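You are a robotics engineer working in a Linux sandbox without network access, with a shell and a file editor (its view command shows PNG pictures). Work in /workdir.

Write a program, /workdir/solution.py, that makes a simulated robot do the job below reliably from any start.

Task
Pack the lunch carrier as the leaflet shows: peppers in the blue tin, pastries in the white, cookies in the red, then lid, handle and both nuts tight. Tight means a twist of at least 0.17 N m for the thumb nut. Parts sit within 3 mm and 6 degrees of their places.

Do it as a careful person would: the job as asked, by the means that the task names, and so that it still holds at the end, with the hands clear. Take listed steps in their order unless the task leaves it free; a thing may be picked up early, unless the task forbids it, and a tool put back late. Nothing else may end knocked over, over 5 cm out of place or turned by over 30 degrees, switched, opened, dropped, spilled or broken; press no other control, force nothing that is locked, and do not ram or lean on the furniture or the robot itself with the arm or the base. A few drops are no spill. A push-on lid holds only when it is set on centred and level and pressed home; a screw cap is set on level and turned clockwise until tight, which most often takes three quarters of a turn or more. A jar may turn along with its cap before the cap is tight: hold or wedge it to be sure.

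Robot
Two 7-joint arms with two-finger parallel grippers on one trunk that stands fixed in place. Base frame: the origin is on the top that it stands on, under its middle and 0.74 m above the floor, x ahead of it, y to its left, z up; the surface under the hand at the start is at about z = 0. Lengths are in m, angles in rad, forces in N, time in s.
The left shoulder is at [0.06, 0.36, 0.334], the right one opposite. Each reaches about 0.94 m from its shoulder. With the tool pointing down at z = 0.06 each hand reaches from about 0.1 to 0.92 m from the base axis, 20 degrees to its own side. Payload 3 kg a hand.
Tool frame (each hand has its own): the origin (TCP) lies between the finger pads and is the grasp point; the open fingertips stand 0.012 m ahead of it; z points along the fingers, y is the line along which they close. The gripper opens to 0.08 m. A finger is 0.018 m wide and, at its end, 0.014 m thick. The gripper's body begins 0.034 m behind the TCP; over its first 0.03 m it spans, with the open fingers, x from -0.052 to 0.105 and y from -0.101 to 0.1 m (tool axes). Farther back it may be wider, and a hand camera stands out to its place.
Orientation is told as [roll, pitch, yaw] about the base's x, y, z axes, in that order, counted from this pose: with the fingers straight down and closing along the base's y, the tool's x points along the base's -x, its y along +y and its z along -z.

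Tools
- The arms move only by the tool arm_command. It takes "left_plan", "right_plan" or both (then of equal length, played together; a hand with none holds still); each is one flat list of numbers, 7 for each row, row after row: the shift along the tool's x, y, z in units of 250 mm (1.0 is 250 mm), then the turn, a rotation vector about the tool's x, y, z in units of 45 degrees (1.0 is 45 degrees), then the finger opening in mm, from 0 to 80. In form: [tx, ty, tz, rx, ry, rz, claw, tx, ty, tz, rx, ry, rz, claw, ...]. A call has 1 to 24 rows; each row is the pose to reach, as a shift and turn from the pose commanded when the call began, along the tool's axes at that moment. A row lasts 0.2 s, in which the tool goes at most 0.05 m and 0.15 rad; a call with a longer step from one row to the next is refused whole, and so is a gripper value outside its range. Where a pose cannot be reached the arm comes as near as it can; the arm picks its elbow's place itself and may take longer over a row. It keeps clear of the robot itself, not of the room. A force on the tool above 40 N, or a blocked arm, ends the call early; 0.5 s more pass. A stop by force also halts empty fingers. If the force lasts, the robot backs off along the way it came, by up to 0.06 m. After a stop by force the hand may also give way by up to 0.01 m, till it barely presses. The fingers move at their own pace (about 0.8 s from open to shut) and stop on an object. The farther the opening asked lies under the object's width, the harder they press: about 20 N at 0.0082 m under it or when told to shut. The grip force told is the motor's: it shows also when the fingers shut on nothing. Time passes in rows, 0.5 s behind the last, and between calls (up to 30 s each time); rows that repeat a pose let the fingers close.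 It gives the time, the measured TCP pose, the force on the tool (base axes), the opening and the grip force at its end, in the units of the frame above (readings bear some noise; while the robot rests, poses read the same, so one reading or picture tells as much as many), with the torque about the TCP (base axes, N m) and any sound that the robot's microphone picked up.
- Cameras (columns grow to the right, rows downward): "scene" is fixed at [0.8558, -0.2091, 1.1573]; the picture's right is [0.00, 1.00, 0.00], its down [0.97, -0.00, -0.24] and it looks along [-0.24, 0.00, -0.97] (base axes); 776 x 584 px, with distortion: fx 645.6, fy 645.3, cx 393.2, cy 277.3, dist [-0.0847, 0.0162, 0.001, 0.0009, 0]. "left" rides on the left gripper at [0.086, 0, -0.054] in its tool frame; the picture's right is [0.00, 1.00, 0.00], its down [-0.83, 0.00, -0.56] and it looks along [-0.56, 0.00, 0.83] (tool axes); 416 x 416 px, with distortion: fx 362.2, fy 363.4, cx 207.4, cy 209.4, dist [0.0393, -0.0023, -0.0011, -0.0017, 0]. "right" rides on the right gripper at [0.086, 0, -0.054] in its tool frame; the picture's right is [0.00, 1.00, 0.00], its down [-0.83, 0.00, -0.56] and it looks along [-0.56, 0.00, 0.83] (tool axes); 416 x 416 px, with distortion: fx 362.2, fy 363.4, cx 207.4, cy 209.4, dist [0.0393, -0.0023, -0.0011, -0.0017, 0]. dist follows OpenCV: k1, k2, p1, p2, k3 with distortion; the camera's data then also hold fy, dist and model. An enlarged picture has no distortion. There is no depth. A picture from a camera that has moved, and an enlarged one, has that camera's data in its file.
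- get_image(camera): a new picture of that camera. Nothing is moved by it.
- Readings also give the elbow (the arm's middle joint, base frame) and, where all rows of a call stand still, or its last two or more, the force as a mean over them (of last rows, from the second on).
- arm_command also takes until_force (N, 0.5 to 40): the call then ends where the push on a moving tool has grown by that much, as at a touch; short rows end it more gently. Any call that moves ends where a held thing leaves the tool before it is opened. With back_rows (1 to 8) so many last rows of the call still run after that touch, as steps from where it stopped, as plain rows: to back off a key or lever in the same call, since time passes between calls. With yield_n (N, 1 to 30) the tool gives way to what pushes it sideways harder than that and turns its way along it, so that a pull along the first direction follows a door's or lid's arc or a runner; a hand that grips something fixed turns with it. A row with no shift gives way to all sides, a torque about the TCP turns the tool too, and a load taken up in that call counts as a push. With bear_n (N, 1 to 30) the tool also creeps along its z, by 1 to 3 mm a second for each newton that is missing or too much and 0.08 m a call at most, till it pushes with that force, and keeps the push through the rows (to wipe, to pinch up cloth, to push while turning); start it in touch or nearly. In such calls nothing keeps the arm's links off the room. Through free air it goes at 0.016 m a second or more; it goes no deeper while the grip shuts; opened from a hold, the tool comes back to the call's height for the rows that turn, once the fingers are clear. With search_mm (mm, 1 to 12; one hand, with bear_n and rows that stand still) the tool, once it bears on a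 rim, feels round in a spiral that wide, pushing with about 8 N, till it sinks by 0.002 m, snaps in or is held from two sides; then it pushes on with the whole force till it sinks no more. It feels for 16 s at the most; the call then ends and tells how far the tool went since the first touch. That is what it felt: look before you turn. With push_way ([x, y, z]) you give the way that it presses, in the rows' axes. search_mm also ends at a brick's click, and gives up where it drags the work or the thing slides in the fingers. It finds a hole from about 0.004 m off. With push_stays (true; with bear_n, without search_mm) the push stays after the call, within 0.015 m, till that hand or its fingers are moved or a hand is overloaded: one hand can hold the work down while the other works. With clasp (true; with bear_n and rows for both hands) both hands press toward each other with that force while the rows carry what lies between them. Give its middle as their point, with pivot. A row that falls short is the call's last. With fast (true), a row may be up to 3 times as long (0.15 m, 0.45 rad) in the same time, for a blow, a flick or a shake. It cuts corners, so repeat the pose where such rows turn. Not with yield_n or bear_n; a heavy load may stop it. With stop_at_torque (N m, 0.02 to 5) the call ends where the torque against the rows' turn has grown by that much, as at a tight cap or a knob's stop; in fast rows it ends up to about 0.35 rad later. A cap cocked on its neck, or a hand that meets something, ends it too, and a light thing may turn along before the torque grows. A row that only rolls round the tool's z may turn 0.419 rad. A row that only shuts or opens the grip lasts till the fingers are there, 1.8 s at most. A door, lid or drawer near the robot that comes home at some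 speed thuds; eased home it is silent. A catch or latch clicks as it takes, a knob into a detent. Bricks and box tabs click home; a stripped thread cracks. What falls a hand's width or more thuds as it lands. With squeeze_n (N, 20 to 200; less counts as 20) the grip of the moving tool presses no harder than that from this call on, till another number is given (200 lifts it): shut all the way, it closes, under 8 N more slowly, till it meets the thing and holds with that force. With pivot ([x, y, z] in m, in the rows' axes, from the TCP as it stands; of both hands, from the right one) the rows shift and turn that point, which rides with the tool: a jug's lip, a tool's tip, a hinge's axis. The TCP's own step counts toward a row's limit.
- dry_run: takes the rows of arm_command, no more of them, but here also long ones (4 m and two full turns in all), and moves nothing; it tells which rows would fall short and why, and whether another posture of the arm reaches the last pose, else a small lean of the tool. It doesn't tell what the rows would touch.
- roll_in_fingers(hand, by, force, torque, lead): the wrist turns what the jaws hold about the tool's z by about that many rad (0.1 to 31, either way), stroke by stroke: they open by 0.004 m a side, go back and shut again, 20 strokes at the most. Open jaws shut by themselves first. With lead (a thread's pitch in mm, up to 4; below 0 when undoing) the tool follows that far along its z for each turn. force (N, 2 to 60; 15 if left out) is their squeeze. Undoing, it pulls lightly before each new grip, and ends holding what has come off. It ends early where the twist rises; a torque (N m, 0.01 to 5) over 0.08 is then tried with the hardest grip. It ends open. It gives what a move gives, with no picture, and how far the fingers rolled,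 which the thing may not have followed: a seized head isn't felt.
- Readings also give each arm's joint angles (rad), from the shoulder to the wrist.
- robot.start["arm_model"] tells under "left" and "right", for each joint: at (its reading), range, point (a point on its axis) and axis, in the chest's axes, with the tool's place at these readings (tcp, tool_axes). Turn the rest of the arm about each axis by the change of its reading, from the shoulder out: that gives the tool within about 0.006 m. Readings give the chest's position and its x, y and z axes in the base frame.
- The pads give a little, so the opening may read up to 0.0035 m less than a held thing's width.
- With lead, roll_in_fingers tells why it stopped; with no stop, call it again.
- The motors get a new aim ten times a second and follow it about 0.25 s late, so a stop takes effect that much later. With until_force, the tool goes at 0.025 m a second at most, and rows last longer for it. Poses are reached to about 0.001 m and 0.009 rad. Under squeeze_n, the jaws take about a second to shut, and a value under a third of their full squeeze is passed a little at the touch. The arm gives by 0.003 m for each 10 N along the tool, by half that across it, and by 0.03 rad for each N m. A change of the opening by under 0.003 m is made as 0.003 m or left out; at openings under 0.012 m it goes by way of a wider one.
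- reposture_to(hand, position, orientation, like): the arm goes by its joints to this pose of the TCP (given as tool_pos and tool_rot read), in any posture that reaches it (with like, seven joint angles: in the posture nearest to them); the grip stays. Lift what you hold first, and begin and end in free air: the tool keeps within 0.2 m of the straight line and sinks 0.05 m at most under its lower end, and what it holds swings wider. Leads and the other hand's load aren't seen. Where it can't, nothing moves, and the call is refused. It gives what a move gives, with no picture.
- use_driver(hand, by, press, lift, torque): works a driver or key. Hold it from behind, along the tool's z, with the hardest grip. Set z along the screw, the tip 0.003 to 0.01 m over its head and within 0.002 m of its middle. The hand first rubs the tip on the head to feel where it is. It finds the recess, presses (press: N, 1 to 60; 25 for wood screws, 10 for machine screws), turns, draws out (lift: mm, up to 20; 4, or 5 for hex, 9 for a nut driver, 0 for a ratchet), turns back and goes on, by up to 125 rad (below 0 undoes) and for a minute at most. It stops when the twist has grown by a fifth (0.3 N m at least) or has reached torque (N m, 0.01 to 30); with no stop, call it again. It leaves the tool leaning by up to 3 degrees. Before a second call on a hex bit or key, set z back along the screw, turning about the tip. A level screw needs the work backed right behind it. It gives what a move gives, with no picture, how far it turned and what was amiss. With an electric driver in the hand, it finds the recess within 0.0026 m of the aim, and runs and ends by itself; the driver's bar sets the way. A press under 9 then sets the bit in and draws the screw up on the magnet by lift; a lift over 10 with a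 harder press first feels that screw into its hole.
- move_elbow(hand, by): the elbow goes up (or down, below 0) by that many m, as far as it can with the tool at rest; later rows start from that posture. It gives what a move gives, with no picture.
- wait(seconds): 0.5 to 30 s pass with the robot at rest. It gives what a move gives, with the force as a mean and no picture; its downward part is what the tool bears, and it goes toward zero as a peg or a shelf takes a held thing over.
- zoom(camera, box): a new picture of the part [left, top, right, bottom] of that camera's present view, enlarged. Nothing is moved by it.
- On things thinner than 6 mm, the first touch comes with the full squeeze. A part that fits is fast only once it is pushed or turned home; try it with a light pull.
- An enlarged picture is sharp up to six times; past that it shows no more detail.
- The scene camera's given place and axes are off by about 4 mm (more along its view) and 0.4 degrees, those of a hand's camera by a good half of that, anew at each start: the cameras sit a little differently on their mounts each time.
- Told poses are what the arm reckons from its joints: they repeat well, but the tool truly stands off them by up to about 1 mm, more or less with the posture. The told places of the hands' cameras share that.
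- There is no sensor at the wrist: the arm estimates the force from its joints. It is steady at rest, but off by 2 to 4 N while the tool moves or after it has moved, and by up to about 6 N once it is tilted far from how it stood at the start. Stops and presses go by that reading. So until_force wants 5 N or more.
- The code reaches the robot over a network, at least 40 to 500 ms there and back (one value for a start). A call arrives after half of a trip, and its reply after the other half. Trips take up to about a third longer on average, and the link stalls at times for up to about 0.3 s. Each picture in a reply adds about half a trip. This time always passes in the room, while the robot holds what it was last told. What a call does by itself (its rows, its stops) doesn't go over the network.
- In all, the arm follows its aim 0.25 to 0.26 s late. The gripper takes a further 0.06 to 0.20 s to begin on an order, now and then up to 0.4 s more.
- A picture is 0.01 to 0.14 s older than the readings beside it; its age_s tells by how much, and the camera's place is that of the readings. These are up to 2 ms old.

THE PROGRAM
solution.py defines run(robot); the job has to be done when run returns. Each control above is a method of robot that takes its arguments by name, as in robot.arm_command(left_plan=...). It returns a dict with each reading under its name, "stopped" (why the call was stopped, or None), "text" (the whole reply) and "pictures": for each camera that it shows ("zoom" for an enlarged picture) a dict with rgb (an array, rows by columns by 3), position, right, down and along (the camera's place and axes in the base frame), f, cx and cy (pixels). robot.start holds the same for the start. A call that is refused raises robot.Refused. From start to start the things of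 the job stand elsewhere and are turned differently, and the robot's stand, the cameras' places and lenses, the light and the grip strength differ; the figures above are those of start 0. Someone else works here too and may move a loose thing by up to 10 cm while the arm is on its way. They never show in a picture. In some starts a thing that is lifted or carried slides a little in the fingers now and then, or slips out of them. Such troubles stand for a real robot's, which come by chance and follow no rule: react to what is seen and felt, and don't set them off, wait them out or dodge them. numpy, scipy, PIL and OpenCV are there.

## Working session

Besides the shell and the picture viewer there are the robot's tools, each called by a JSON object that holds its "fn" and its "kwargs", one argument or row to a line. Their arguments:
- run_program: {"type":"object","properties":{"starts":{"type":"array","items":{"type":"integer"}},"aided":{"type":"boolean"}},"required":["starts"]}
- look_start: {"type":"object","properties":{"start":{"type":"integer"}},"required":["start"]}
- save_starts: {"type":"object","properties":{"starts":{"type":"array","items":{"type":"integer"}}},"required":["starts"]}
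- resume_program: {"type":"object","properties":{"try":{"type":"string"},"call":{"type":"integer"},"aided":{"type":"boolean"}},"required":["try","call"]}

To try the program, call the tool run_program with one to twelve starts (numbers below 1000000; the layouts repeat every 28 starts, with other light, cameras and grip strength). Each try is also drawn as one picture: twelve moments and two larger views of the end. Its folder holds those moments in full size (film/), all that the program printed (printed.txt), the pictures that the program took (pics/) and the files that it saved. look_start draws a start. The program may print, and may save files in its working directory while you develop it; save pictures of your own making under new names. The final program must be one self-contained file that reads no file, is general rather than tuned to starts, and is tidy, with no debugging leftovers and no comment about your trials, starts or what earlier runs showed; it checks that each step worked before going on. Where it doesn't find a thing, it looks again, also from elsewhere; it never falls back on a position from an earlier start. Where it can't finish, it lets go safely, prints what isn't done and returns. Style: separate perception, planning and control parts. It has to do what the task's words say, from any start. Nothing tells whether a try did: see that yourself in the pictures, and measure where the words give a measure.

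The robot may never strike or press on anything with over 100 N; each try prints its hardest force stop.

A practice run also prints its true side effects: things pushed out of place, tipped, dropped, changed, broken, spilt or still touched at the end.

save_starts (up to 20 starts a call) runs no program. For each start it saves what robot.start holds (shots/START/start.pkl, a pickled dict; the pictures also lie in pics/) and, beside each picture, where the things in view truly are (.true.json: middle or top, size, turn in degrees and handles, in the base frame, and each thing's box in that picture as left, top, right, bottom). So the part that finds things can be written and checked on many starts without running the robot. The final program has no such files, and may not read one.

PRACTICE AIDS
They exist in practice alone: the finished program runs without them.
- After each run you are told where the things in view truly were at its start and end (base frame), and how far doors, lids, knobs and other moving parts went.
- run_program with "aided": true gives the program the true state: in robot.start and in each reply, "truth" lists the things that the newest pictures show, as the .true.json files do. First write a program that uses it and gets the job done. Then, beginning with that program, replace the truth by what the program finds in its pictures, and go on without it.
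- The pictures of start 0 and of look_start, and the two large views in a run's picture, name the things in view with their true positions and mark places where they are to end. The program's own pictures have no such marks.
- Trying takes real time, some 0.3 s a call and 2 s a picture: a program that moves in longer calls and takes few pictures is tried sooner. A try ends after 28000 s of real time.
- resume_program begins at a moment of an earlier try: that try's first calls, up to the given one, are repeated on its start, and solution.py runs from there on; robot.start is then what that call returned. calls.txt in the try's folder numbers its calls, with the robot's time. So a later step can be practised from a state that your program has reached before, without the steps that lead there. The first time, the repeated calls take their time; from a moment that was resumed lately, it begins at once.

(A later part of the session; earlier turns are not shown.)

```bash
cd /workdir && sed -n 200,480p src/a_geometry.py
```

```text
    edges: list
    centre: np.ndarray
    radius: float
    round: bool = True
    foot: float = 0.0  # the radius, in millimetres, of a base that is not drawn

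    @cached_property
    def skin(self):
        return np.vstack([solid.skin for solid in self.solids])


ROD_X, ROD_TOP = 70.0, 165.0
TIN_OUTSIDE, TIN_INSIDE, TIN_FOOT, TIN_FLOOR, DIVIDER_TOP = 57.0, 54.6, 6.0, 6.0, 15.0
TIN_HEIGHT = {'blue tin': 56.0, 'white tin': 44.0, 'red tin': 36.0}
LUG_TOP, LUG_BOTTOM = 10.0, 16.0  # below the tin's rim
MAT_TOP = 8.0
SIDES = (-1, 1)


def tin_shape(height, crossed, paint):
    solids = [lathe([(TIN_OUTSIDE, TIN_FOOT), (TIN_OUTSIDE, height - 0.2)], floor=TIN_FLOOR, paint=paint),
              Solid(corners((-1.4, 1.4), (-53, 53), (TIN_FLOOR, DIVIDER_TOP)), drawn=False)]
    if crossed:
        solids.append(Solid(corners((-53, 53), (-1.4, 1.4), (TIN_FLOOR, DIVIDER_TOP)), drawn=False))
    edges = [ring(TIN_OUTSIDE, height - 0.2)]
    for side in SIDES:
        solids.append(lathe([(9, height - LUG_BOTTOM), (9, height - LUG_TOP)], side * ROD_X))
        edges += [ring(radius, height - LUG_TOP, side * ROD_X) for radius in (3.8, 8.8)]
    return Shape(solids, edges, np.array([0, 0, height - 10]) * MM, 80 * MM, round=False, foot=53)


def frame_shape():
    solids = [lathe([(57, 0), (57, 9.3)], floor=4.3, paint='pale')]
    for side in SIDES:
        solids.append(Solid(corners((side * 56, side * 79.5), (-8.75, 8.75), (0, 4))))
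        solids.append(lathe([(3, 8), (3, ROD_TOP - 1.5), (2, ROD_TOP)], side * ROD_X))
    return Shape(solids, [ring(57, 9.3)], np.array([0, 0, 75]) * MM, 115 * MM, round=False)


def lid_shape():
    solids = [lathe([(57, 6.3), (57, 8.3), (40, 12.4), (12, 14.3)], paint='red'),
              lathe([(13, 17.3), (13, 25.8), (12.6, 26.3)], paint='steel')]
    return Shape(solids, [ring(12.8, 26.2)], np.array([0, 0, 12]) * MM, 58 * MM, foot=53)


def handle_shape():
    grip = np.vstack([circle(r, x, count=16) for r, x in ((6, -25.7), (7.75, -13), (7.75, 13), (6, 25.7))])
    solids = [Solid(corners((-63.5, 63.5), (-10, 10), (0, 3.8)), paint='steel'),
              Solid(grip @ turn(Y, np.pi / 2).T + Z * 36.2 * MM, paint='wood')]
    edges = []
    for side in SIDES:
        solids.append(lathe([(9, 0), (9, 3.8)], side * ROD_X))
        solids.append(lathe([(2, 4), (2, 32)], side * 34))
        edges.append(ring(3.7, 3.8, side * ROD_X))
    return Shape(solids, edges, np.array([0, 0, 14]) * MM, 80 * MM, round=False)


def round_shape(profiles, paints, edges=()):
    solids = [lathe(profile, paint=paint) for profile, paint in zip(profiles, paints)]
    top = max(z for profile in profiles for _, z in profile)
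    radius = max(np.hypot(r, z - top / 2) for profile in profiles for r, z in profile)
    return Shape(solids, [ring(r, z) for r, z in edges], Z * top / 2 * MM, radius * MM)


def mat_shape(depth, width):
    solid = Solid(corners((-depth / 2, depth / 2), (-width / 2, width / 2), (0, MAT_TOP)), paint='teal')
    return Shape([solid], [], solid.middle, solid.radius, round=False)


def leaflet_shape():
    """A sheet that leans back on its stand, with the origin at the middle of its foot."""
    stand = Solid(np.vstack([corners((0, -200), (-211, 211), (0,)), corners((-150,), (-211, 211), (260,))]),
                  drawn=False, paint='paper')
    edges = [line((0, -211, 0), (0, 211, 0), 50)] + [line((0, 211 * side, 0), (-86, 211 * side, 150), 25) for side in SIDES]
    return Shape([stand], edges, np.array([-25, 0, 20]) * MM, stand.radius, round=False)


SHAPES = {
    'frame': frame_shape(),
    'lid': lid_shape(),
    'handle': handle_shape(),
    'blue tin': tin_shape(TIN_HEIGHT['blue tin'], True, 'blue'),
    'white tin': tin_shape(TIN_HEIGHT['white tin'], False, 'pale'),
    'red tin': tin_shape(TIN_HEIGHT['red tin'], True, 'red'),
    'pepper': round_shape([[(11, 0), (18.2, 6), (19.6, 27), (15.75, 37)], [(13.6, 37), (12, 40), (4, 41.4)]],
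                          ['green', 'red']),
    'pastry': round_shape([[(20.7, 0), (22.8, 2), (24.4, 6), (24.5, 17.5), (23.3, 19.8), (18, 21.2)]], ['baked']),
    'cookie': round_shape([[(14, 0), (17.8, 2.2), (19.85, 4.3), (19.85, 10.7), (16, 16), (6, 19.3)], [(4.5, 19), (4, 21), (1, 22)]],
                          ['baked', None]),
    'nut': round_shape([[(12.3, 0), (12.3, 12)]], ['brass'], [(12.2, 12), (3.2, 12)]),
    'food mat': mat_shape(300, 330),
    'tin mat': mat_shape(300, 370),
    'leaflet': leaflet_shape(),
}
MATS = ('food mat', 'tin mat')
FIXTURES = (*MATS, 'leaflet')
FOODS = ('pepper', 'pastry', 'cookie')
FALLEN_TILT = {'pepper': 86 * DEG, 'nut': 90 * DEG, 'handle': 94 * DEG}  # how the parts that can fall over come to lie
PARTS = {'blue tin': 1, 'pepper': 4, 'white tin': 1, 'pastry': 2, 'red tin': 1, 'cookie': 4, 'lid': 1, 'handle': 1, 'nut': 2}


@dataclass(eq=False)
class Body:
    """A part at a pose."""
    kind: str
    pose: Pose
    quality: float = 0.0
    shape: Shape = None

    def __post_init__(self):
        self.shape = self.shape or SHAPES[self.kind]

    @property
    def centre(self):
        return self.pose(self.shape.centre)

    @property
    def skin(self):
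        return self.pose(self.shape.skin)

    @property
    def fallen(self):
        return self.pose.tilt > 50 * DEG

    def distance(self, points):
        local = self.pose.inverse()(np.atleast_2d(points))
        return np.min([solid.distance(local) for solid in self.shape.solids], axis=0)

    def at(self, pose):
        return Body(self.kind, pose, self.quality, self.shape)


def united(first, *others):
    """Bodies that stand on one another, as one body with the pose of the first."""
    pieces = [(body.shape, first.pose.inverse() @ body.pose) for body in (first, *others)]
    solids = [solid.moved(pose) for shape, pose in pieces for solid in shape.solids]
    edges = [(pose(points), tangents @ pose.R.T) for shape, pose in pieces for points, tangents in shape.edges]
    return Body(first.kind, first.pose, shape=replace(first.shape, solids=solids, edges=edges))


REACH_LOW, REACH_HIGH = np.array([0.1, -0.85]), np.array([0.85, 0.65])  # the part of the table that is searched


class Terrain:
    """The height of whatever stands on the table, with each thing widened by a margin."""
    LOW, HIGH = REACH_LOW - 0.15, REACH_HIGH + 0.15

    def __init__(self, bodies, margin):
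        self.step = np.clip(margin / 3, 0.7 * MM, 4 * MM)
        self.heights = np.zeros(((self.HIGH - self.LOW) / self.step).astype(int), np.float32)
        for body in bodies:
            for solid in body.shape.solids:
                self.add(solid, body.pose, margin)

    def cells(self, points):
        return np.clip(((points[:, :2] - self.LOW) / self.step).round().astype(int), 0, np.array(self.heights.shape) - 1)

    def add(self, solid, pose, margin):
        points = pose(solid.points)
        first, last = self.cells(np.array([points.min(0) - margin, points.max(0) + margin]))
        window = np.s_[first[0]:last[0] + 1, first[1]:last[1] + 1]
        places = np.stack(np.mgrid[window], -1) * self.step + self.LOW - pose.p[:2]
        normals = solid.planes[:, :3] @ pose.R.T
        slack = margin * np.hypot(normals[:, 0], normals[:, 1]) - solid.planes[:, 3] - places @ normals[:, :2].T
        upper = normals[:, 2] > -1e-4
        top = (slack[..., upper] / np.maximum(normals[upper, 2], 1e-4)).min(-1)
        covered = top >= (slack[..., ~upper] / normals[~upper, 2]).max(-1)
        if solid.floor is not None:
            top[np.linalg.norm(places, axis=-1) < TIN_INSIDE * MM - margin] = solid.floor * MM
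        self.heights[window] = np.maximum(self.heights[window], np.where(covered, top + pose.p[2], 0))

    def under(self, points):
        return self.heights[tuple(self.cells(points).T)]

    def gap(self, points):
        """How far the points may sink before one of them touches; below zero, how far they must rise."""
        return float((points[:, 2] - self.under(points)).min())

    def cost(self, points):
        """A charge for points that come near, where their place is known only roughly."""
        gap = self.gap(points)
        return np.inf if gap < 0 else max(0.0, 10 - gap / (3 * MM))


# The hand in its tool frame: z along the fingers, y along their travel.
FINGER_TIP = 12 * MM
CAMERA_AT = np.array([86, 0, -54]) * MM
CAMERA_TILT = np.arctan2(0.563, 0.8264)
CAMERA = Pose(CAMERA_AT, turn(Y, -CAMERA_TILT) @ turn(Z, np.pi / 2))  # columns: right, down, along
FINGER = [Solid(corners((-9, 9), (0, 14.5), (12, -6))),
          Solid(np.vstack([corners((-9.5, 9.5), (4, 15.5), (-5,)), corners((-10.5, 10.5), (8, 22), (-16,)),
                           corners((-10.5, 10.5), (10, 27.5), (-26, -34))]))]
CAMERA_HOUSING = Solid(CAMERA(corners((-14, 14), (-14, 14), (-27, -1))))
HAND = [
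    Solid(np.vstack([corners((-19, 19), (-102, 102), (-34,)), corners((-21, 21), (-102, 102), (-106,)),
                     corners((-32, 32), (-18, 18), (-92, -106))])),
    Solid(corners((-53, -28), (-17, 17), (-41, -78))),
    Solid(np.vstack([corners((28,), (-6, 6), (-85, -98)), corners((90,), (-6, 6), (-60, -73))])),
    lathe([(45, -106), (45, -165), (52, -190), (52, -290)]),
    Solid(corners((-26, 26), (-102, 102), (-106, -148))),
    CAMERA_HOUSING,
]


def hand_pieces(tool, opening):
    """The hand's convex pieces, each with its pose."""
    places = [tool @ Pose(side * opening / 2 * Y, np.diag([side, side, 1.0])) for side in SIDES]
    return list(itertools.product(FINGER, places)) + [(piece, tool) for piece in HAND]


@lru_cache(maxsize=32)
def hand_skin(opening):
    """Points all over the hand, in its tool frame."""
    return np.vstack([pose(piece.skin) for piece, pose in hand_pieces(Pose(), opening)])


UPPER_ARM, FOREARM, ELBOW_OFFSET = 316 * MM, 384 * MM, 82.5 * MM  # the elbow stands off the axes of both links
WRIST_BACK, WRIST_OFFSET = 207 * MM, 88 * MM  # the forearm's end: behind the TCP, and off the tool's axis
JOINT_RANGES = np.array([  # the parts that are used: the elbow and the wrist are never stretched out straight
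    (-2.83, 1.35), (-1.69, 1.69), (-2.83, 2.83), (0.85, 3.0), (-1.9, 1.9), (0.08, 3.09), (-3.6, 2.03)])
JOINT_EASE = np.array([0.3, 0.3, 0.3, 0.2, 0.3, 0.3, 0.3])  # how far from its ends a joint is at ease
EASY_REACH = 0.69  # from the shoulder to the forearm's end
WRIST_MIDDLE = JOINT_RANGES[6].mean()
FOREARM_BULGE = np.array([  # the forearm bulges toward the robot's middle: back from its end, and sideways
    (0, 0), (0, 40), (0, 82), (80, 70), (160, 50), (240, 25)]) * MM
LINK_BALL = np.vstack([circle(55 * np.sin(a), -55 * np.cos(a), count=24) for a in np.linspace(0.1, np.pi / 2, 6)])


def corner(side, other, opposite):
    """A triangle's angle between two of its sides."""
    return np.arccos(np.clip((side ** 2 + other ** 2 - opposite ** 2) / (2 * side * other), -1, 1))


class Posture:
    """An arm with its tool at a pose and its elbow up. The left arm (sign 1) is the mirror image of the right one."""

    def __init__(self, shoulder, sign, tool):
        axis, back = tool.R[:, 2], tool(-Z * WRIST_BACK)
        upper, lower = np.hypot([UPPER_ARM, FOREARM], ELBOW_OFFSET)
        offset, forearm = np.zeros(3), unit(back - shoulder)
        for share in (1, 1, 0.7, 0.7, 0.7, 0.7):
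            offset = unit(offset + share * (unit(forearm - forearm @ axis * axis) - offset))
            span = back - WRIST_OFFSET * offset - shoulder
            length, ahead = np.linalg.norm(span), unit(span * (1, 1, 0))
            slope = np.arcsin(span[2] / length)
            rise = slope + corner(length, upper, lower) + np.arctan(ELBOW_OFFSET / UPPER_ARM)
            fall = slope - corner(length, lower, upper) - np.arctan(ELBOW_OFFSET / FOREARM)
            forearm = np.cos(fall) * ahead + np.sin(fall) * Z
        self.tool, self.shoulder, self.wrist, self.forearm = tool, shoulder, shoulder + span, forearm
        self.upper_arm = np.cos(rise) * ahead + np.sin(rise) * Z
        self.elbow = shoulder + UPPER_ARM * self.upper_arm + ELBOW_OFFSET * (np.sin(rise) * ahead - np.cos(rise) * Z)
        self.elbow_axis, wrist_axis = np.array([-ahead[1], ahead[0], 0]), np.cross(offset, axis)
        self.forearm_ends = [(self.wrist, -sign * wrist_axis)]
        if forearm @ axis > np.cos(0.4):  # a nearly straight wrist may also stay on the shoulder's side
            self.forearm_ends.append((back - WRIST_OFFSET * unit(ahead - ahead @ axis * axis), -sign * self.elbow_axis))
        twist = sign * angle_about(forearm, wrist_axis, self.elbow_axis)
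        roll = sign * angle_about(axis, -tool.R[:, 0], offset)
        self.joints = np.array([-sign * bearing(ahead), np.pi / 2 - rise, 0, rise - fall, twist,
                                np.arctan2(forearm @ offset, forearm @ axis), WRIST_MIDDLE + wrap(roll - WRIST_MIDDLE)])

    @property
    def skin(self):
        """Points on the underside of the links. The more the hand leans, the lower they may hang."""
        middles = [self.shoulder + np.outer(np.linspace(0.3, 1, 5) * UPPER_ARM, self.upper_arm),
                   self.elbow + np.outer((-55 * MM, 0, 55 * MM), self.elbow_axis),
                   self.wrist - np.outer(np.linspace(0.1, 1, 7) * FOREARM, self.forearm),
                   *(end + FOREARM_BULGE @ (-self.forearm, sideways) for end, sideways in self.forearm_ends)]
        return (np.vstack(middles)[:, None] + LINK_BALL).reshape(-1, 3) - Z * 30 * MM * np.hypot(*self.tool.R[:2, 2])

    @property
    def eased(self):
        """The tool's pose, drawn toward the shoulder if the arm has to stretch for it."""
        span = self.wrist - self.shoulder
        return self.tool.shifted(-unit(span * (1, 1, 0)) * max(0.0, np.linalg.norm(span) - EASY_REACH))

    @property
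    def strain(self):
        """A charge, comparable to seconds, for joints near their ends and for reaching in front of the other shoulder."""
        slack = np.minimum(self.joints - JOINT_RANGES[:, 0], JOINT_RANGES[:, 1] - self.joints)
        across = max(0.0, -np.sign(self.shoulder[1]) * self.tool.p[1] - 0.27)
        return np.inf if slack.min() < 0 else 30 * np.maximum(0, JOINT_EASE - slack).sum() + 250 * across
```

```bash
cd /workdir && cat dev/wrap.py | head -220; cat dev/mocks.sh; ls dev
```

```text
# ---------------------------------------------------------------- development wrapper
import base64, pickle, time, sys, traceback
np.set_printoptions(precision=2, suppress=True, linewidth=200)
CALLS, CLOCK, SHOT, LAST = [0], [0.0], [0], []
def fmt(b): return f"{b.kind} p={np.round(b.pose.p*1000,2)} yaw={b.pose.yaw/DEG:.1f} tilt={b.pose.tilt/DEG:.1f} q={b.quality:.2f}"
LOG, TRUTH, JOINTS = open('log.txt', 'w'), open('truth.txt', 'w'), open('joints.txt', 'w')
def log(*a): print(f'[{CALLS[0]:4d} {CLOCK[0]:6.1f}]', *a, file=LOG, flush=True)
def say(*a): log(*a); print(f'[{CALLS[0]} {CLOCK[0]:.0f}]', *a)
def draw(view, bodies, scenery=(), k=2):
    im = cv2.resize(np.ascontiguousarray(view.rgb[:, :, ::-1]), None, fx=k, fy=k, interpolation=cv2.INTER_CUBIC)
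    for b in bodies:
        P, N = contours(view, b, blinds_of([o for o in (*bodies, *scenery) if o is not b]))
        for u in (view.project(P) if len(P) else ()):
            cv2.circle(im, tuple(np.round(((u + 0.5) * k - 0.5) * 16).astype(int)), 14, (0, 255, 0), -1, cv2.LINE_AA, 4)
    return im
class Spy:
    def __init__(self, robot, start): self._r, self.start, self.Refused = robot, start, robot.Refused
    def __getattr__(self, name):
        def call(**kw):
            r = getattr(self._r, name)(**kw)
            CALLS[0] += 1; CLOCK[0] = r.get('time_s', CLOCK[0])
            if name in ('get_image', 'zoom') and r.get('truth'):
                print(CALLS[0], kw.get('camera'), repr([(t['name'], t.get('centre'), t.get('yaw'), t.get('tilt'), t.get('foot_top_z'), {k: v for k, v in t.items() if k not in ('name', 'centre', 'yaw', 'tilt', 'foot_top_z', 'size', 'box')}) for t in r['truth']]), file=TRUTH, flush=True)
            if 'left_joint angles' in r: print(CALLS[0], r['left_joint angles'], r['right_joint angles'], file=JOINTS, flush=True)
            if name == 'dry_run':
                if 'fall short' in r['text']: log('   dry', list(kw), r['text'][:160].replace('\n', ' '))
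            elif name == 'move_elbow': log('    elbow', kw['hand'], np.array(r[kw['hand'] + '_joint angles']), r['stopped'] or '', [l for l in r['text'].splitlines() if 'leant' in l] or '')
            elif name not in ('get_image', 'zoom'):
                sides = LAST[:] = [s for s in ('left', 'right') if f'{s}_plan' in kw or kw.get('hand') == s] or LAST
                extra = [l for l in r['text'].splitlines() if not l.startswith(('left_', 'right_', 'chest', 'time')) and 'joints allow' not in l]
                log('   ', name[:3], {k: len(v) // 7 if 'plan' in k else v for k, v in kw.items()},
                    *[f"{s[0]} {np.array(r[s + '_tool_pos']) * 1000} h{r[s + '_tool_rot'][2] / DEG:.1f} F{np.array(r[s + '_ft_force'])} Tz{r[s + '_ft_torque'][2]} w{r[s + '_gripper_width'] * 1000:.1f}/{r[s + '_gripper_force']}" for s in sides],
                    (r['stopped'] or '')[-110:], ' '.join(extra)[:200] if not r['stopped'] or len(extra) > 1 else '')
            return r
        return call
def plain(b): return (b.kind, b.pose.p.tolist(), b.pose.R.tolist())
def unplain(t): return Body(t[0], Pose(t[1], t[2]), 0.8)
def plainview(v):
    return dict(png=cv2.imencode('.png', np.ascontiguousarray(v.rgb))[1], told=(v.told.p, v.told.R), mount=(v.mount.p, v.mount.R), focal=v.focal, middle=v.middle, lens=v.lens,
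                blinds=[((FINGER + HAND).index(s), p.p, p.R, m) for s, p, m in v.blinds])
def shown(caller, before, bodies, views, scenery, extra='', **dump):
    SHOT[0] += 1
    log(f' fit{SHOT[0]:03d}', caller, '|', ' | '.join(f'{fmt(b)} d={(b.centre - a.centre) / MM} r={turn_vector(b.pose.R @ a.pose.R.T) / DEG}' for a, b in zip(before, bodies)),
        'slips', [np.round(v.slip / MM, 1).tolist() for v in views], extra)
    cv2.imwrite(f'fit{SHOT[0]:03d}_{caller}.jpg', np.hstack([cv2.resize(draw(v, bodies, scenery), (832, 832)) for v in views]), [cv2.IMWRITE_JPEG_QUALITY, 88])
    pickle.dump(dict(dump, bodies=[plain(b) for b in before], after=[plain(b) for b in bodies], views=[plainview(v) for v in views], scenery=[plain(b) for b in scenery]), open(f'fit{SHOT[0]:03d}_{caller}.pkl', 'wb'))
_fit_well, _refit = fit_well, refit
def fit_well(bodies, views, beliefs, reach=4 * MM, scenery=(), calibrate=False):
    before, t = [b.at(b.pose) for b in bodies], time.process_time()
    _fit_well(bodies, views, beliefs, reach, scenery, calibrate)
    extra = f'paint {paint_match(bodies[0], views, scenery):.2f} cpu {time.process_time() - t:.1f}' + (f' mount {views[0].mount.p / MM} {turn_vector(views[0].mount.R) / DEG}' if calibrate else '')
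    shown(sys._getframe(1).f_code.co_name, before, bodies, views, scenery, extra, beliefs=beliefs, reach=reach)
def refit(body, views, mats, scenery=(), reach=6 * MM, least_paint=0.0):
    out = _refit(body, views, mats, scenery, reach, least_paint)
    if sys._getframe(1).f_code.co_name == 'pick': shown('pick', [body], [out], views, scenery, mats=mats and [plain(b) for b in mats])
    return out
def traced(cls, name, describe=lambda *a: ''):
    inner = getattr(cls, name)
    def outer(self, *a, **k):
        log(name, *[x.kind if hasattr(x, 'kind') else x.side if hasattr(x, 'side') else '' for x in a])
        t = time.process_time()
        try: out = inner(self, *a, **k)
        except Mishap as m:
            if not getattr(m, 'told', 0): log('MISHAP in', name, m); m.told = 1
            raise
        except (ValueError, IndexError) as m:
            if not getattr(m, 'told', 0): log('MISHAP BUG', traceback.format_exc()); m.told = 1
            raise
        text = describe(self, out, *a)
        if text: log(name, '->', text, f'cpu {time.process_time() - t:.1f}')
        return out
    setattr(cls, name, outer)
def way_text(self, w, *a):
    if not w: return 'none'
    return f'{w.arm.side} pick {w.pick.p / MM} h{heading_of(w.pick) / DEG:.0f} lean {angle_between(w.pick.R[:, 2], -Z) / DEG:.0f} release {w.release.p / MM} h{heading_of(w.release) / DEG:.0f} lean {angle_between(w.release.R[:, 2], -Z) / DEG:.0f} gripcost {w.grip.cost}'
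traced(Crew, 'choose', way_text)
traced(Crew, 'survey', lambda self, out: '\n' + '\n'.join(fmt(b) for b in self.table.bodies()))
traced(Crew, 'inspect', lambda self, out, body: fmt(body))
traced(Crew, 'pick', lambda self, out, *a: str(out))
traced(Crew, 'set_down')
traced(Packer, 'seek', lambda self, out, *a: str(out))
_locate_part = Table.locate_part
def locate_part(self, views, kind, spot, but=None):
    t, out = time.process_time(), _locate_part(self, views, kind, spot, but)
    shown('locate', [out] if out else [], [out] if out else [], views, self.bodies(but), f'{kind} at {spot / MM} lodges {out and self.lodges(out)} cpu {time.process_time() - t:.0f}', kind=kind, spot=spot)
    return out
Table.locate_part = locate_part
traced(Crew, 'gauge', lambda self, out, arm, *a: f'load in tool {arm.load.pose.p / MM} nominal {arm.transfer.grip.pose.inverse().p / MM} rot {turn_vector(arm.load.pose.R @ arm.transfer.grip.pose.R) / DEG}')
traced(Packer, 'confirm', lambda self, out, place, *a: f'rel {place.base(self.table).pose.inverse()(self.table.carrier[-1].pose.p) / MM} want {place.spot} error {place.error(self.table, self.table.carrier[-1])[0] / MM:.1f} mm {place.error(self.table, self.table.carrier[-1])[1] / DEG:.1f} deg')
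for _n in ('fetch', 'rearrange', 'fill', 'stack', 'tighten', 'screw', 'take_stock', 'retire'):
    if hasattr(Packer, _n): traced(Packer, _n)
_play = play
def play(routes, **options):
    plans = {arm: arm.plan(route[:ROWS_PER_CALL]) for arm, route in routes.items()}
    ends = {arm: ([p for p in route[:ROWS_PER_CALL] if isinstance(p, Pose)] or [None])[-1] for arm, route in routes.items()}
    stopped = _play(routes, **options)
    for arm, end in ends.items():
        if end and not stopped and not arm.is_at(end, 4 * MM, 2 * DEG):
            log('STALL', arm.side, 'want', end.p / MM, f'h{heading_of(end) / DEG:.0f}', 'gap', arm.tool.gap(end)[0] / MM, arm.tool.gap(end)[1] / DEG, arm.joints, arm.other.joints,
                arm.robot.dry_run(**{f'{arm.side}_plan': np.ravel(arm.plan(straight(arm.aim, end)[:24])).tolist()})['text'][:400])
    return stopped
traced(Arm, 'twist', lambda self, out, *a: f'{out:.2f}')
def checkpoint(self):
    st = self.left.robot.start
    state = dict(calls=CALLS[0], shot=SHOT[0], table={k: [plain(b) for b in getattr(self.table, k)] for k in ('fixtures', 'loose', 'carrier')},
                 arms={a.side: (a.mount.p.tolist(), a.mount.R.tolist(), float(a.claw)) for a in self.arms},
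                 start={'chest position': list(st['chest position']), 'arm_model': st['arm_model'],
                        'lens': {s: {k: st['pictures'][s][k] for k in ('f', 'cx', 'cy')} for s in ('left', 'right')}})
    open(f'state{INDEX[0]:02d}.txt', 'w').write(repr(dict(state, index=INDEX[0])))
_persist, _steps, INDEX = Packer.persist, Packer.steps, [0]
def persist(self, name, step):
    if not self.table.carrier:
        try: self.take_stock()
        except Mishap as m: log('first survey failed', m)
    INDEX[0] += 1
    if self.table.carrier and not any(a.load for a in self.arms): checkpoint(self)
    log('=====', INDEX[0], name)
    if INDEX[0] >= STOP_AT: raise SystemExit
    done = _persist(self, name, step)
    log('done' if done else 'FAILED', name)
    return done
Packer.persist = persist
_run = run
def run(robot):
    start = dict(robot.start)
    if STATE:
        if 'left_joint angles' not in start: start = dict(robot.wait(seconds=0.5)); STATE['calls'] += 1
        CALLS[0], SHOT[0] = STATE['calls'], STATE['shot']
        start.update({k: v for k, v in STATE['start'].items() if k != 'lens'})
        start['pictures'] = {s: dict(v, rgb=np.zeros((416, 416, 3))) for s, v in STATE['start']['lens'].items()}
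        def steps(self):
            for k, v in STATE['table'].items(): setattr(self.table, k, [unplain(t) for t in v])
            for a in self.arms:
                p, R, a.claw = STATE['arms'][a.side]; a.mount = Pose(p, R)
            INDEX[0] = STATE.get('index', len(self.table.carrier)) - 1
            return _steps(self)[INDEX[0]:]
        Packer.steps = steps
    try: _run(Spy(robot, start))
    except SystemExit: say('stopped as asked')
    except Exception: log(traceback.format_exc()); print(traceback.format_exc()[-300:])
    say('end')
#!/bin/bash
# mocks.sh stop starts...
export OMP_NUM_THREADS=1 OPENBLAS_NUM_THREADS=1
stop=$1; shift
printf '%s\n' "$@" | xargs -P 2 -I{} sh -c "timeout 250 python3 /workdir/dev/mock.py {} $stop > /tmp/m{}.txt 2>&1"
for s in "$@"; do echo "-- $s: $(grep -c '] rearrange' /tmp/mock/$s/log.txt) rearr, $(grep -c ' dry ' /tmp/mock/$s/log.txt) dry"; grep -v "is packed" /tmp/m$s.txt | head -12 | cut -c1-200; done
astray.py
base.py
build.py
carr.py
cmp.py
det.py
e1.py
e2.py
e3.py
e4.py
e5.py
ed.py
fk.py
food.py
food2.py
gerr.py
insp.py
lg.sh
lib.py
mock.py
mocks.sh
mont.py
r1.py
shape.py
surv.py
survcache.py
t1.py
t10.py
t11.py
t12.py
t13.py
t2.py
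t3.py
t4.py
t5.py
t6.py
t6b.py
t7.py
t8.py
t9.py
truth.py
wrap.py
x1.py
x10.py
x2.py
x3.py
x4.py
x5.py
x6.py
x7.py
x8.py
x9.py
```

```bash
cd /workdir && ls runs/043_start123/fit08[6-9]* runs/043_start123/fit09[0-1]*; grep -n "lid" runs/043_start123/log.txt | tail -n 14 | cut -c1-330; cat dev/mock.py | head -150
```

```text
runs/043_start123/fit086_holds.jpg
runs/043_start123/fit086_holds.pkl
runs/043_start123/fit087_holds.jpg
runs/043_start123/fit087_holds.pkl
runs/043_start123/fit088_fit_placed.jpg
runs/043_start123/fit088_fit_placed.pkl
runs/043_start123/fit089_pick.jpg
runs/043_start123/fit089_pick.pkl
runs/043_start123/fit090_holds.jpg
runs/043_start123/fit090_holds.pkl
runs/043_start123/fit091_gauge.jpg
runs/043_start123/fit091_gauge.pkl
494:[ 342  595.5]  fit085 holds | lid p=[ 426.13 -608.8    33.24] yaw=30.0 tilt=0.2 q=0.88 d=[ 0.03 -0.07  0.64] r=[-0.08  0.15 -0.  ] slips [[-0.1, 0.3, -0.1]] paint 1.00 cpu 0.1
497:[ 344  597.6]  fit086 holds | lid p=[ 438.11 -502.77   73.37] yaw=44.1 tilt=1.4 q=0.11 d=[-0.38 -0.45  3.72] r=[-0.5   0.77 -0.01] slips [[-0.1, 0.3, -0.9]] paint 0.14 cpu 0.2
499:[ 345  599.8] MISHAP in stack the lid is not in the fingers
502:[ 347  601.8]  fit087 holds | lid p=[ 438.16 -503.71  177.16] yaw=44.1 tilt=3.1 q=0.13 d=[-1.12 -1.14  4.2 ] r=[-2.06  1.78  0.02] slips [[0.1, 0.4, -1.0]] paint 0.00 cpu 0.2
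514:lid p=[ 431.63 -566.      8.  ] yaw=0.0 tilt=0.0 q=0.92
536:[ 364  639.5] confirm lid 
537:[ 364  639.5]  fit088 fit_placed | lid p=[ 476.14 -166.72  119.61] yaw=89.2 tilt=1.0 q=0.57 d=[ 0.36 -0.97 -2.39] r=[ 0.68  0.7  -0.  ] | red tin p=[ 476.05 -166.65   92.2 ] yaw=89.2 tilt=0.0 q=0.78 d=[ 0.12 -0.76 -0.  ] r=[ 0.  0. -0.] slips [[-0.0, 0.1, 0.2], [-0.0, 0.1, 0.4]] paint 0.68 cpu 1.6
540:[ 364  639.5] done packing a lid
597:lid p=[ 475.71 -166.65  122.  ] yaw=89.4 tilt=0.0 q=0.57 cpu 25.7
660:lid p=[ 475.76 -166.75  122.  ] yaw=89.3 tilt=0.0 q=0.57 cpu 28.7
723:lid p=[ 475.67 -166.68  122.  ] yaw=89.4 tilt=0.0 q=0.57 cpu 22.4
788:lid p=[ 475.74 -166.65  122.  ] yaw=89.4 tilt=0.0 q=0.57 cpu 21.2
852:lid p=[ 475.57 -166.76  122.  ] yaw=89.4 tilt=0.0 q=0.57 cpu 20.7
915:lid p=[ 475.72 -166.62  122.  ] yaw=89.4 tilt=0.0 q=0.57 cpu 19.9
"""kinematic mock with min-norm IK: python3 dev/mock.py start"""
import sys, pickle, os, json, glob
sys.path.insert(0, '/workdir/dev'); import fk as FK
os.makedirs(f'/tmp/mock/{sys.argv[1]}', exist_ok=True); os.chdir(f'/tmp/mock/{sys.argv[1]}')
src = ''.join(open(f).read() for f in sorted(glob.glob('/workdir/src/[a-z]_*.py')))
exec(compile(src, 'all', 'exec'))
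s = sys.argv[1]
DET = pickle.load(open(f'/workdir/v/det{s}.pkl', 'rb'))
def fit(bodies, views, *a, **k):
    for b in bodies: b.quality = 0.9
def fit_well(bodies, *a, **k): fit(bodies, None)
def paint_match(*a): return 1.0
def lug_support(*a): return 1.0
TABLE = []
def _lc(self, views):
    if not self.carrier:
        for k, v in DET.items(): setattr(self, k, [Body(t[0], Pose(t[1], t[2]), 0.8) for t in v])
        TABLE.append(self)
    return True
Table.locate_fixtures = lambda self, v: True; Table.locate_carrier = _lc; Table.locate_parts = lambda self, v: True
Crew.inspect = lambda self, body: self.look_round(body.centre, 0.24 + body.shape.radius)
Arm.stroke = lambda self, m, *a, f=Arm.stroke: (f(self, m, *a), 1)[1]
Arm.twist = lambda self, m: 1
STOP_AT, STATE = int(sys.argv[2]) if len(sys.argv) > 2 else 99, None
exec(compile(open('/workdir/dev/wrap.py').read().replace("cv2.imwrite(", "0 and (").replace("pickle.dump(", "0 and ("), 'wrap', 'exec'))
MODEL = {k: {n: np.array(v, float) for n, v in FK.S['arm_model'][k].items()} for k in ('left', 'right')}
RANGE = MODEL['left']['range']
def rod(axis, a):
    K = np.array([[0, -axis[2], axis[1]], [axis[2], 0, -axis[0]], [-axis[1], axis[0], 0]]) / np.linalg.norm(axis)
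    return np.eye(3) + np.sin(a) * K + (1 - np.cos(a)) * K @ K
def fk(side, q):
    m = MODEL[side]; R, p = np.eye(3), np.array([0, 0, 0.334]); pts, axes = [], []
    for i in range(7):
        pts.append(R @ m['point'][i] + p); axes.append(R @ m['axis'][i])
        r = rod(m['axis'][i], q[i] - m['at'][i]); p = p + R @ (m['point'][i] - r @ m['point'][i]); R = R @ r
    return np.array(pts), np.array(axes), Pose(R @ m['tcp'] + p, Rotation.from_matrix(R @ m['tool_axes'].T).as_matrix())
def follow(side, q, pose, null=None):
    for it in range(12):
        pts, ax, t = fk(side, q)
        e = np.r_[pose.p - t.p, turn_vector(pose.R @ t.R.T)]
        if np.abs(e).max() < 1e-4 and (it or null is None): break
        J = np.vstack([np.cross(ax, t.p - pts).T, ax.T]); W = np.ones(7)
        for _ in range(3):
            Jp = (J * W).T @ np.linalg.inv((J * W) @ J.T + 1e-4 * np.eye(6)); dq = Jp @ e
            if null is not None and not it: dq = dq + (np.eye(7) - Jp @ J) @ null
            dq *= min(1, 0.12 / np.abs(dq).max())
            over = (q + dq < RANGE[:, 0]) | (q + dq > RANGE[:, 1])
            if not over.any(): break
            W[over] = 0
        q = np.clip(q + dq, RANGE[:, 0], RANGE[:, 1])
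    return q, np.abs(e).max() < 3e-3
BALL = np.vstack([LINK_BALL])
INWARD = {k: -np.sign(MODEL[k]['axis'][5][1]) * (1 if k == 'left' else -1) for k in MODEL}
def links(side, q):
    p, a, t = fk(side, q)
    m = [np.linspace(p[0], p[2], 6)[1:], p[3] + np.outer((-.055, 0, .055), a[3]), np.linspace(p[4], p[4] + 0.384 * a[4] * (1 if side == 'left' else -1), 8), p[4] + FOREARM_BULGE @ (a[4] * (1 if side == 'left' else -1), a[5] * INWARD[side])]
    return (np.vstack(m)[:, None] + BALL).reshape(-1, 3)
STATS = dict(elbow=0, hinge=0, link=1, hand=1, repost=0)
class Robot:
    class Refused(Exception): pass
    def __init__(self):
        self.start = pickle.load(open(f'/workdir/shots/{s}/start.pkl', 'rb'))
        self.t = 0; self.w = dict(left=0.08, right=0.08)
        self.q = {k: np.array(self.start[f'{k}_joint angles']) for k in self.w}
        self.pose = {k: Pose(self.start[f'{k}_tool_pos'], DOWN) for k in self.w}
        self.tall = None
    def reply(self):
        r = dict(self.start, time_s=self.t, stopped=None, text='')
        for k in self.w:
            r[f'{k}_tool_pos'] = self.pose[k].p; r[f'{k}_tool_rot'] = Rotation.from_matrix(self.pose[k].R @ DOWN).as_euler('xyz'); r[f'{k}_gripper_width'] = (self.w[k] or 0.0227); r[f'{k}_gripper_force'] = 20 * (self.w[k] == 0)
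            r[f'{k}_joint angles'] = self.q[k].round(3).tolist()
        return r
    def arm_command(self, **kw):
        tall = Terrain([Body(t[0], Pose(t[1], t[2])) for t in DET['fixtures'] if t[0] == 'leaflet'] + (TABLE[0].carrier if TABLE else []), 6 * MM)
        for k in self.w:
            if f'{k}_plan' in kw:
                rows = np.array(kw[f'{k}_plan']).reshape(-1, 7); assert len(rows) <= 24
                base = last = self.pose[k]; worst = 1; short = 0; hand = 1
                for row in rows:
                    new = base @ Pose(row[:3] * 0.25, turn(row[3:6], 45 * DEG)); d, a = last.gap(new); last = new
                    assert d <= 0.05 and a <= 0.15 or d < 0.002 and a < 0.419, (d, a)
                    self.q[k], ok = follow(k, self.q[k], new); self.w[k] = row[6] * MM
                    self.pose[k] = new if ok else fk(k, self.q[k])[2]; short += not ok
                    worst = min(worst, tall.gap(links(k, self.q[k])))
                    if new.p[0] < 0.42 and new.p[1] > -0.15: hand = min(hand, tall.gap(self.pose[k](hand_skin(0.04)[::3]) ))
                    STATS['hinge'] = max(STATS['hinge'], abs(np.sin(self.q[k][1]) * np.sin(self.q[k][2])))
                STATS['link'] = min(STATS['link'], worst)
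                if worst < 0.005: print(f'[{CALLS[0]}] LINK', k, round(worst / MM), self.q[k], new.p)
                if hand < 0 and np.linalg.norm((new.p - TABLE[0].frame.pose.p)[:2]) > 0.1: print(f'[{CALLS[0]}] HAND', k, round(hand / MM), new.p)
                if short: print(f'[{CALLS[0]}] SHORT', k, short, self.q[k], new.p)
                self.t += (0.5 + 0.2 * len(rows)) / (('left_plan' in kw) + ('right_plan' in kw))
                if kw.get('until_force'): self.t += base.gap(new)[0] / 0.025
        d = np.linalg.norm(self.pose['left'].p - self.pose['right'].p)
        if d < 0.2: print(f'[{CALLS[0]}] CLOSE', d)
        return self.reply()
    def move_elbow(self, hand, by):
        q = self.q[hand]; STATS['elbow'] += 1; self.t += 1.2
        for _ in range(8):
            tries = [follow(hand, q, self.pose[hand], np.eye(7)[2] * d) for d in (-0.1, 0.1)]
            q = max([q] + [t for t, ok in tries if ok], key=lambda t: fk(hand, t)[0][3][2])
        self.q[hand] = q
        return self.reply()
    def reposture_to(self, hand, position, orientation, like):
        self.q[hand] = np.array(like); STATS['repost'] += 1; self.t += 6
        return self.reply()
    def dry_run(self, **kw):
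        (name, rows), = kw.items(); k = name[:-5]; q = self.q[k]; last = self.pose[k]
        for n, row in enumerate(np.reshape(rows, (-1, 7))):
            new = self.pose[k] @ Pose(row[:3] * 0.25, turn(row[3:6], 45 * DEG))
            for share in (0.33, 0.67, 1): q, ok = follow(k, q, last.toward(new, share))
            last = new
            if not ok: return dict(text=f'fall short row {n} {q} {new.p}')
        return dict(text='ok')
    def get_image(self, camera): return dict(self.reply(), pictures=self.start['pictures'])
    def zoom(self, camera, box): return dict(self.reply(), pictures={'zoom': self.start['pictures'][camera]})
    def wait(self, seconds): return self.reply()
t0 = time.process_time(); run(Robot()); print('start', s, 'cpu', round(time.process_time() - t0), {k: round(float(v), 3) for k, v in STATS.items()})
```

```bash
cd /workdir && cat src/b_fit.py
```

```text
# ======================================================================================================
# Perception: pictures, and the fitting of known shapes to their edges
# ======================================================================================================

class View:
    """One picture with its camera. `blinds` are placed solids that may hide what is looked for."""

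    def __init__(self, picture, mount=None, blinds=()):
        self.rgb = np.asarray(picture['rgb'])
        axes = np.c_[picture['right'], picture['down'], picture['along']]
        self.told = Pose(picture['position'], Rotation.from_matrix(axes).as_matrix())
        self.mount = mount or Pose()
        self.focal = np.array([picture['f'], picture.get('fy', picture['f'])], float)
        self.middle = np.array([picture['cx'], picture['cy']], float)
        self.lens = np.array(picture.get('dist', np.zeros(5)), float)
        self.size = np.array(self.rgb.shape[1::-1])
        self.blinds = list(blinds)
        self.slip = np.zeros(3)
        red, green, blue = cv2.split(cv2.GaussianBlur(self.rgb.astype(np.float32), (0, 0), 0.8))
        self.tones = cv2.merge([(red + green + blue) / 3, 1.6 * (red - green), 1.6 * ((red + green) / 2 - blue)])

    @property
    def camera(self):
        return (self.told @ self.mount).shifted(self.slip)

    def project(self, points):
        local = self.camera.inverse()(np.atleast_2d(points))
        x, y = np.clip(local[:, :2] / np.maximum(local[:, 2:], 1e-3), -2, 2).T
        k1, k2, p1, p2, _ = self.lens
        r2 = x * x + y * y
        grow = 1 + k1 * r2 + k2 * r2 * r2
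        bent = np.c_[x * grow + 2 * p1 * x * y + p2 * (r2 + 2 * x * x),
                     y * grow + p1 * (r2 + 2 * y * y) + 2 * p2 * x * y]
        return bent * self.focal + self.middle

    def rays(self, pixels):
        matrix = np.array([[self.focal[0], 0, self.middle[0]], [0, self.focal[1], self.middle[1]], [0, 0, 1]])
        flat = cv2.undistortPoints(np.array(pixels, float).reshape(-1, 1, 2), matrix, self.lens)[:, 0]
        return unit(np.c_[flat, np.ones(len(flat))] @ self.camera.R.T)

    def on_plane(self, pixels, z):
        rays, eye = self.rays(pixels), self.camera.p
        return eye + rays * (z - eye[2]) / np.minimum(rays[:, 2:], -1e-3)

    def scale(self, point):
        """Pixels per metre at a point."""
        return self.focal[0] / max((point - self.camera.p) @ self.camera.R[:, 2], 0.02)

    @cached_property
    def free_area(self):
        """A mask of the picture without its border and its blinds."""
        mask = np.pad(np.ones(self.size[::-1] - 6, np.uint8), 3)
        for solid, pose, _ in self.blinds:
            if self.camera.inverse()(pose(solid.points))[:, 2].min() > 0.01:
                hull = cv2.convexHull(self.project(pose(solid.points)).astype(np.int32))
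                cv2.fillConvexPoly(mask, hull, 0)
        return cv2.erode(mask, np.ones((9, 9)))

    def inside(self, pixels, border=3):
        return ((pixels > border) & (pixels < self.size - 1 - border)).all(1)

    def sees(self, points, blinds=()):
        """Which points lie in the picture and are not hidden."""
        points = np.atleast_2d(points)
        return self.inside(self.project(points)) & unhidden(points, self.camera.p, [*self.blinds, *blinds])


def unhidden(points, eye, blinds):
    seen = np.ones(len(points), bool)
    for solid, pose, margin in blinds:
        back = pose.inverse()
        seen &= ~solid.hides(back(points), back(eye), margin)
    return seen


def sample(image, pixels):
    pixels = np.asarray(pixels, np.float32)
    return cv2.remap(image, pixels[..., 0], pixels[..., 1], cv2.INTER_LINEAR, borderMode=cv2.BORDER_REPLICATE)


def blinds_of(bodies, margin=0.7 * MM):
    return [(solid, body.pose, margin) for body in bodies for solid in body.shape.solids]


def outline(view, points):
    """Evenly spaced points on the outline of a convex piece, with the outline's direction."""
    pixels = view.project(points)
    order = cv2.convexHull(pixels.astype(np.float32), returnPoints=False)[:, 0]
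    order = np.append(order, order[0])
    run = np.r_[0, np.cumsum(np.linalg.norm(np.diff(pixels[order], axis=0), axis=1))]
    count = int(np.clip(run[-1] / 4, 12, 110))
    stations = (np.arange(count) + 0.5) * run[-1] / count
    leg = np.clip(np.searchsorted(run, stations) - 1, 0, len(order) - 2)
    share = ((stations - run[leg]) / np.maximum(run[leg + 1] - run[leg], 1e-9))[:, None]
    start, end = points[order[leg]], points[order[leg + 1]]
    return start + share * (end - start), unit(end - start)


def contours(view, body, blinds=(), whole=False):
    """The visible contour points of a body and their normals in the picture; with `whole`, all that face the camera."""
    solids = body.shape.solids
    curves = [outline(view, body.pose(solid.points)) for solid in solids if solid.drawn]
    curves += [(body.pose(points), tangents @ body.pose.R.T) for points, tangents in body.shape.edges]
    points, tangents = (np.vstack(part) for part in zip(*curves))
    lifted, own = points + unit(view.camera.p - points) * 2.5 * MM, blinds_of([body], -0.35 * MM)
    seen = unhidden(lifted, view.camera.p, own) if whole else view.sees(lifted, [*own, *blinds])
    points, tangents = points[seen], tangents[seen]
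    run = unit(view.project(points + tangents * 1e-4) - view.project(points))
    return points, np.c_[run[:, 1], -run[:, 0]]


def edge_peaks(view, pixels, normals, reach):
    """Along each normal, the offsets and strengths (0 to 1) of the clearest edges within reach."""
    step = max(1.0, reach / 16)
    offsets = np.arange(-reach - 2 * step, reach + 2.01 * step, step)
    along = np.c_[-normals[:, 1], normals[:, 0]][:, None]
    spots = pixels[:, None] + offsets[None, :, None] * normals[:, None]
    profile = sum(sample(view.tones, spots + side * 1.5 * along) for side in (-1, 0, 1)) / 3
    slope = np.linalg.norm(profile[:, 2:] - profile[:, :-2], axis=2) / (profile[:, 1:-1, 0] + 50)
    before, here, after = slope[:, :-2], slope[:, 1:-1], slope[:, 2:]
    strength = np.where((here >= before) & (here > after), here ** 2 / (here ** 2 + 0.11 ** 2), 0)
    fine = 0.5 * (before - after) / np.minimum(before - 2 * here + after, -1e-9)
    best = np.argsort(-strength * np.exp(-0.5 * (offsets[2:-2] / reach) ** 2), axis=1)[:, :4]
    rows = np.arange(len(pixels))[:, None]
    return offsets[2:-2][best] + step * np.clip(fine[rows, best], -1, 1), strength[rows, best]


def belief(shifts, turns, axes=np.eye(3)):
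    """How firmly a pose is known, from its spreads in millimetres and degrees along and about some axes."""
    spreads = np.broadcast_to(shifts, 3) * MM, np.broadcast_to(turns, 3) * DEG
    return block_diag(*(axes @ np.diag(spread ** -2.0) @ axes.T for spread in spreads))


LOOSE = belief(5, 10)
RESTING = belief((20, 20, 0.02), (0.01, 0.01, 20))  # flat on its support, anywhere
STANDING = belief((2.5, 2.5, 0.02), (0.01, 0.01, 1.5))  # flat on its support, about where it was last seen
LYING = belief((5, 5, 0.3), (0.01, 0.01, 1))  # flat on the floor of a tin
MOUNTED, FIXED = belief(2, 0.3), belief(1e-4, 1e-5)
PRESENT, CERTAIN = 0.38, 0.5  # the least quality of a fit that counts: for an expected pose, and for any pose
EDGE_NOISE = 2.0  # pixels; neighbouring samples share their errors, so this is set high


def fit(bodies, views, beliefs, reach=4 * MM, scenery=(), calibrate=False, nudge=()):
    """Move the bodies until their contours lie on the pictures' edges. Returns the merit of the outcome.

    `beliefs` tells for each body how firmly its present pose is known. Each view may slip off its told place a little;
    with `calibrate`, the mount of the camera that took them is fitted too. `nudge` offsets the start of the search.
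    Each body's quality is set to the share of its contour that found an edge.
    """
    starts = [Pose(body.centre, body.pose.R) for body in bodies]
    first_view, first_mount = 6 * len(bodies), 6 * len(bodies) + 3 * len(views)
    slip = (0.4 if calibrate else 1.2) * MM
    prior = block_diag(*beliefs, np.eye(3 * len(views)) / slip ** 2, MOUNTED if calibrate else FIXED)

    def offsets():
        moves = [np.r_[body.centre - start.p, turn_vector(body.pose.R @ start.R.T)] for body, start in zip(bodies, starts)]
        mount = np.r_[views[0].mount.p, turn_vector(views[0].mount.R)] * calibrate
        return np.concatenate(moves + [view.slip for view in views] + [mount])

    def move(change):
        for b, body in enumerate(bodies):
            rotation = turn(change[6 * b + 3:6 * b + 6]) @ body.pose.R
            body.pose = Pose(body.centre + change[6 * b:6 * b + 3] - rotation @ body.shape.centre, rotation)
        for v, view in enumerate(views):
            view.slip = view.slip + change[first_view + 3 * v:first_view + 3 * v + 3]
            if calibrate:
                view.mount = view.mount @ Pose(change[first_mount:first_mount + 3], turn(change[first_mount + 3:]))

    move(np.r_[nudge, np.zeros(len(prior) - len(nudge))] - offsets() * (np.arange(len(prior)) >= first_view))
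    for narrowing in (1.0, 0.5, 0.25, 0.1):
        marks = []
        for (b, body), (v, view) in itertools.product(enumerate(bodies), enumerate(views)):
            others = blinds_of([other for other in (*bodies, *scenery) if other is not body])
            points, normals = contours(view, body, others)
            if len(points) > 5:
                span = max(3.0, reach * narrowing * view.scale(body.centre))
                pixels = view.project(points)
                peaks, strengths = edge_peaks(view, pixels, normals, span)
                targets = (pixels * normals).sum(1)[:, None] + peaks
                marks.append((b, v, body.pose.inverse()(points), normals, targets, strengths, span))
        for tightening in (0.6, 0.45, 0.33):
            normal_matrix, pull, support = prior.copy(), -prior @ offsets(), np.zeros((len(bodies), 2))
            for b, v, local, normals, targets, strengths, span in marks:
                body, view = bodies[b], views[v]
                points, camera = body.pose(local), view.camera
                misses = targets - (view.project(points) * normals).sum(1)[:, None]
                likely = strengths * np.exp(-0.5 * (misses / (span * tightening)) ** 2)
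                miss = (likely * misses).sum(1) / (likely.sum(1) + 1e-9)
                weight = likely.sum(1) / (likely.sum(1) + 0.25) / max(EDGE_NOISE, span * tightening) ** 2
                seen = camera.inverse()(points)
                slope = np.c_[normals, -(normals * seen[:, :2]).sum(1) / seen[:, 2]] * view.focal[0] / seen[:, 2:]
                world = slope @ camera.R.T
                jacobian = np.c_[world, np.cross(points - body.centre, world), -world, -slope, -np.cross(seen, slope)]
                if body.shape.round:
                    jacobian[:, 3:6] -= np.outer(jacobian[:, 3:6] @ body.pose.R[:, 2], body.pose.R[:, 2])
                slots = np.r_[6 * b + np.arange(6), first_view + 3 * v + np.arange(3), first_mount + np.arange(6)]
                normal_matrix[np.ix_(slots, slots)] += jacobian.T @ (jacobian * weight[:, None])
                pull[slots] += jacobian.T @ (weight * miss)
                tolerance = max(1.2, 0.4 * MM * view.scale(body.centre))
                support[b] += (strengths * np.exp(-0.5 * (misses / tolerance) ** 2)).max(1).sum(), len(points)
            move(np.linalg.solve(normal_matrix, pull))
    for body, (found, sought) in zip(bodies, support):
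        body.quality = found / max(sought, 25)
    return sum(body.quality for body in bodies) - 0.003 * offsets() @ prior @ offsets()


def fit_well(bodies, views, beliefs, reach=4 * MM, scenery=(), calibrate=False):
    """Fit from several starts and keep the best outcome, since a contour may lock on to a neighbouring edge."""
    poses, nudges = [body.pose for body in bodies], [()]
    for b, (body, firmness) in enumerate(zip(bodies, beliefs)):
        for block, step in ((np.s_[:3], 4 * MM), (np.s_[3:], 5 * DEG))[:1 if body.shape.round else 2]:
            values, axes = np.linalg.eigh(firmness[block, block])
            nudges += [np.r_[np.zeros(6 * b + (block.start or 0)), side * step * axis]
                       for value, axis in zip(values, axes.T) if value ** -0.5 > 0.39 * step for side in SIDES]

    def merit(nudge):
        for body, pose in zip(bodies, poses):
            body.pose = pose
        return fit(bodies, views, beliefs, reach, scenery, calibrate, nudge)

    merit(max(nudges, key=merit))
```

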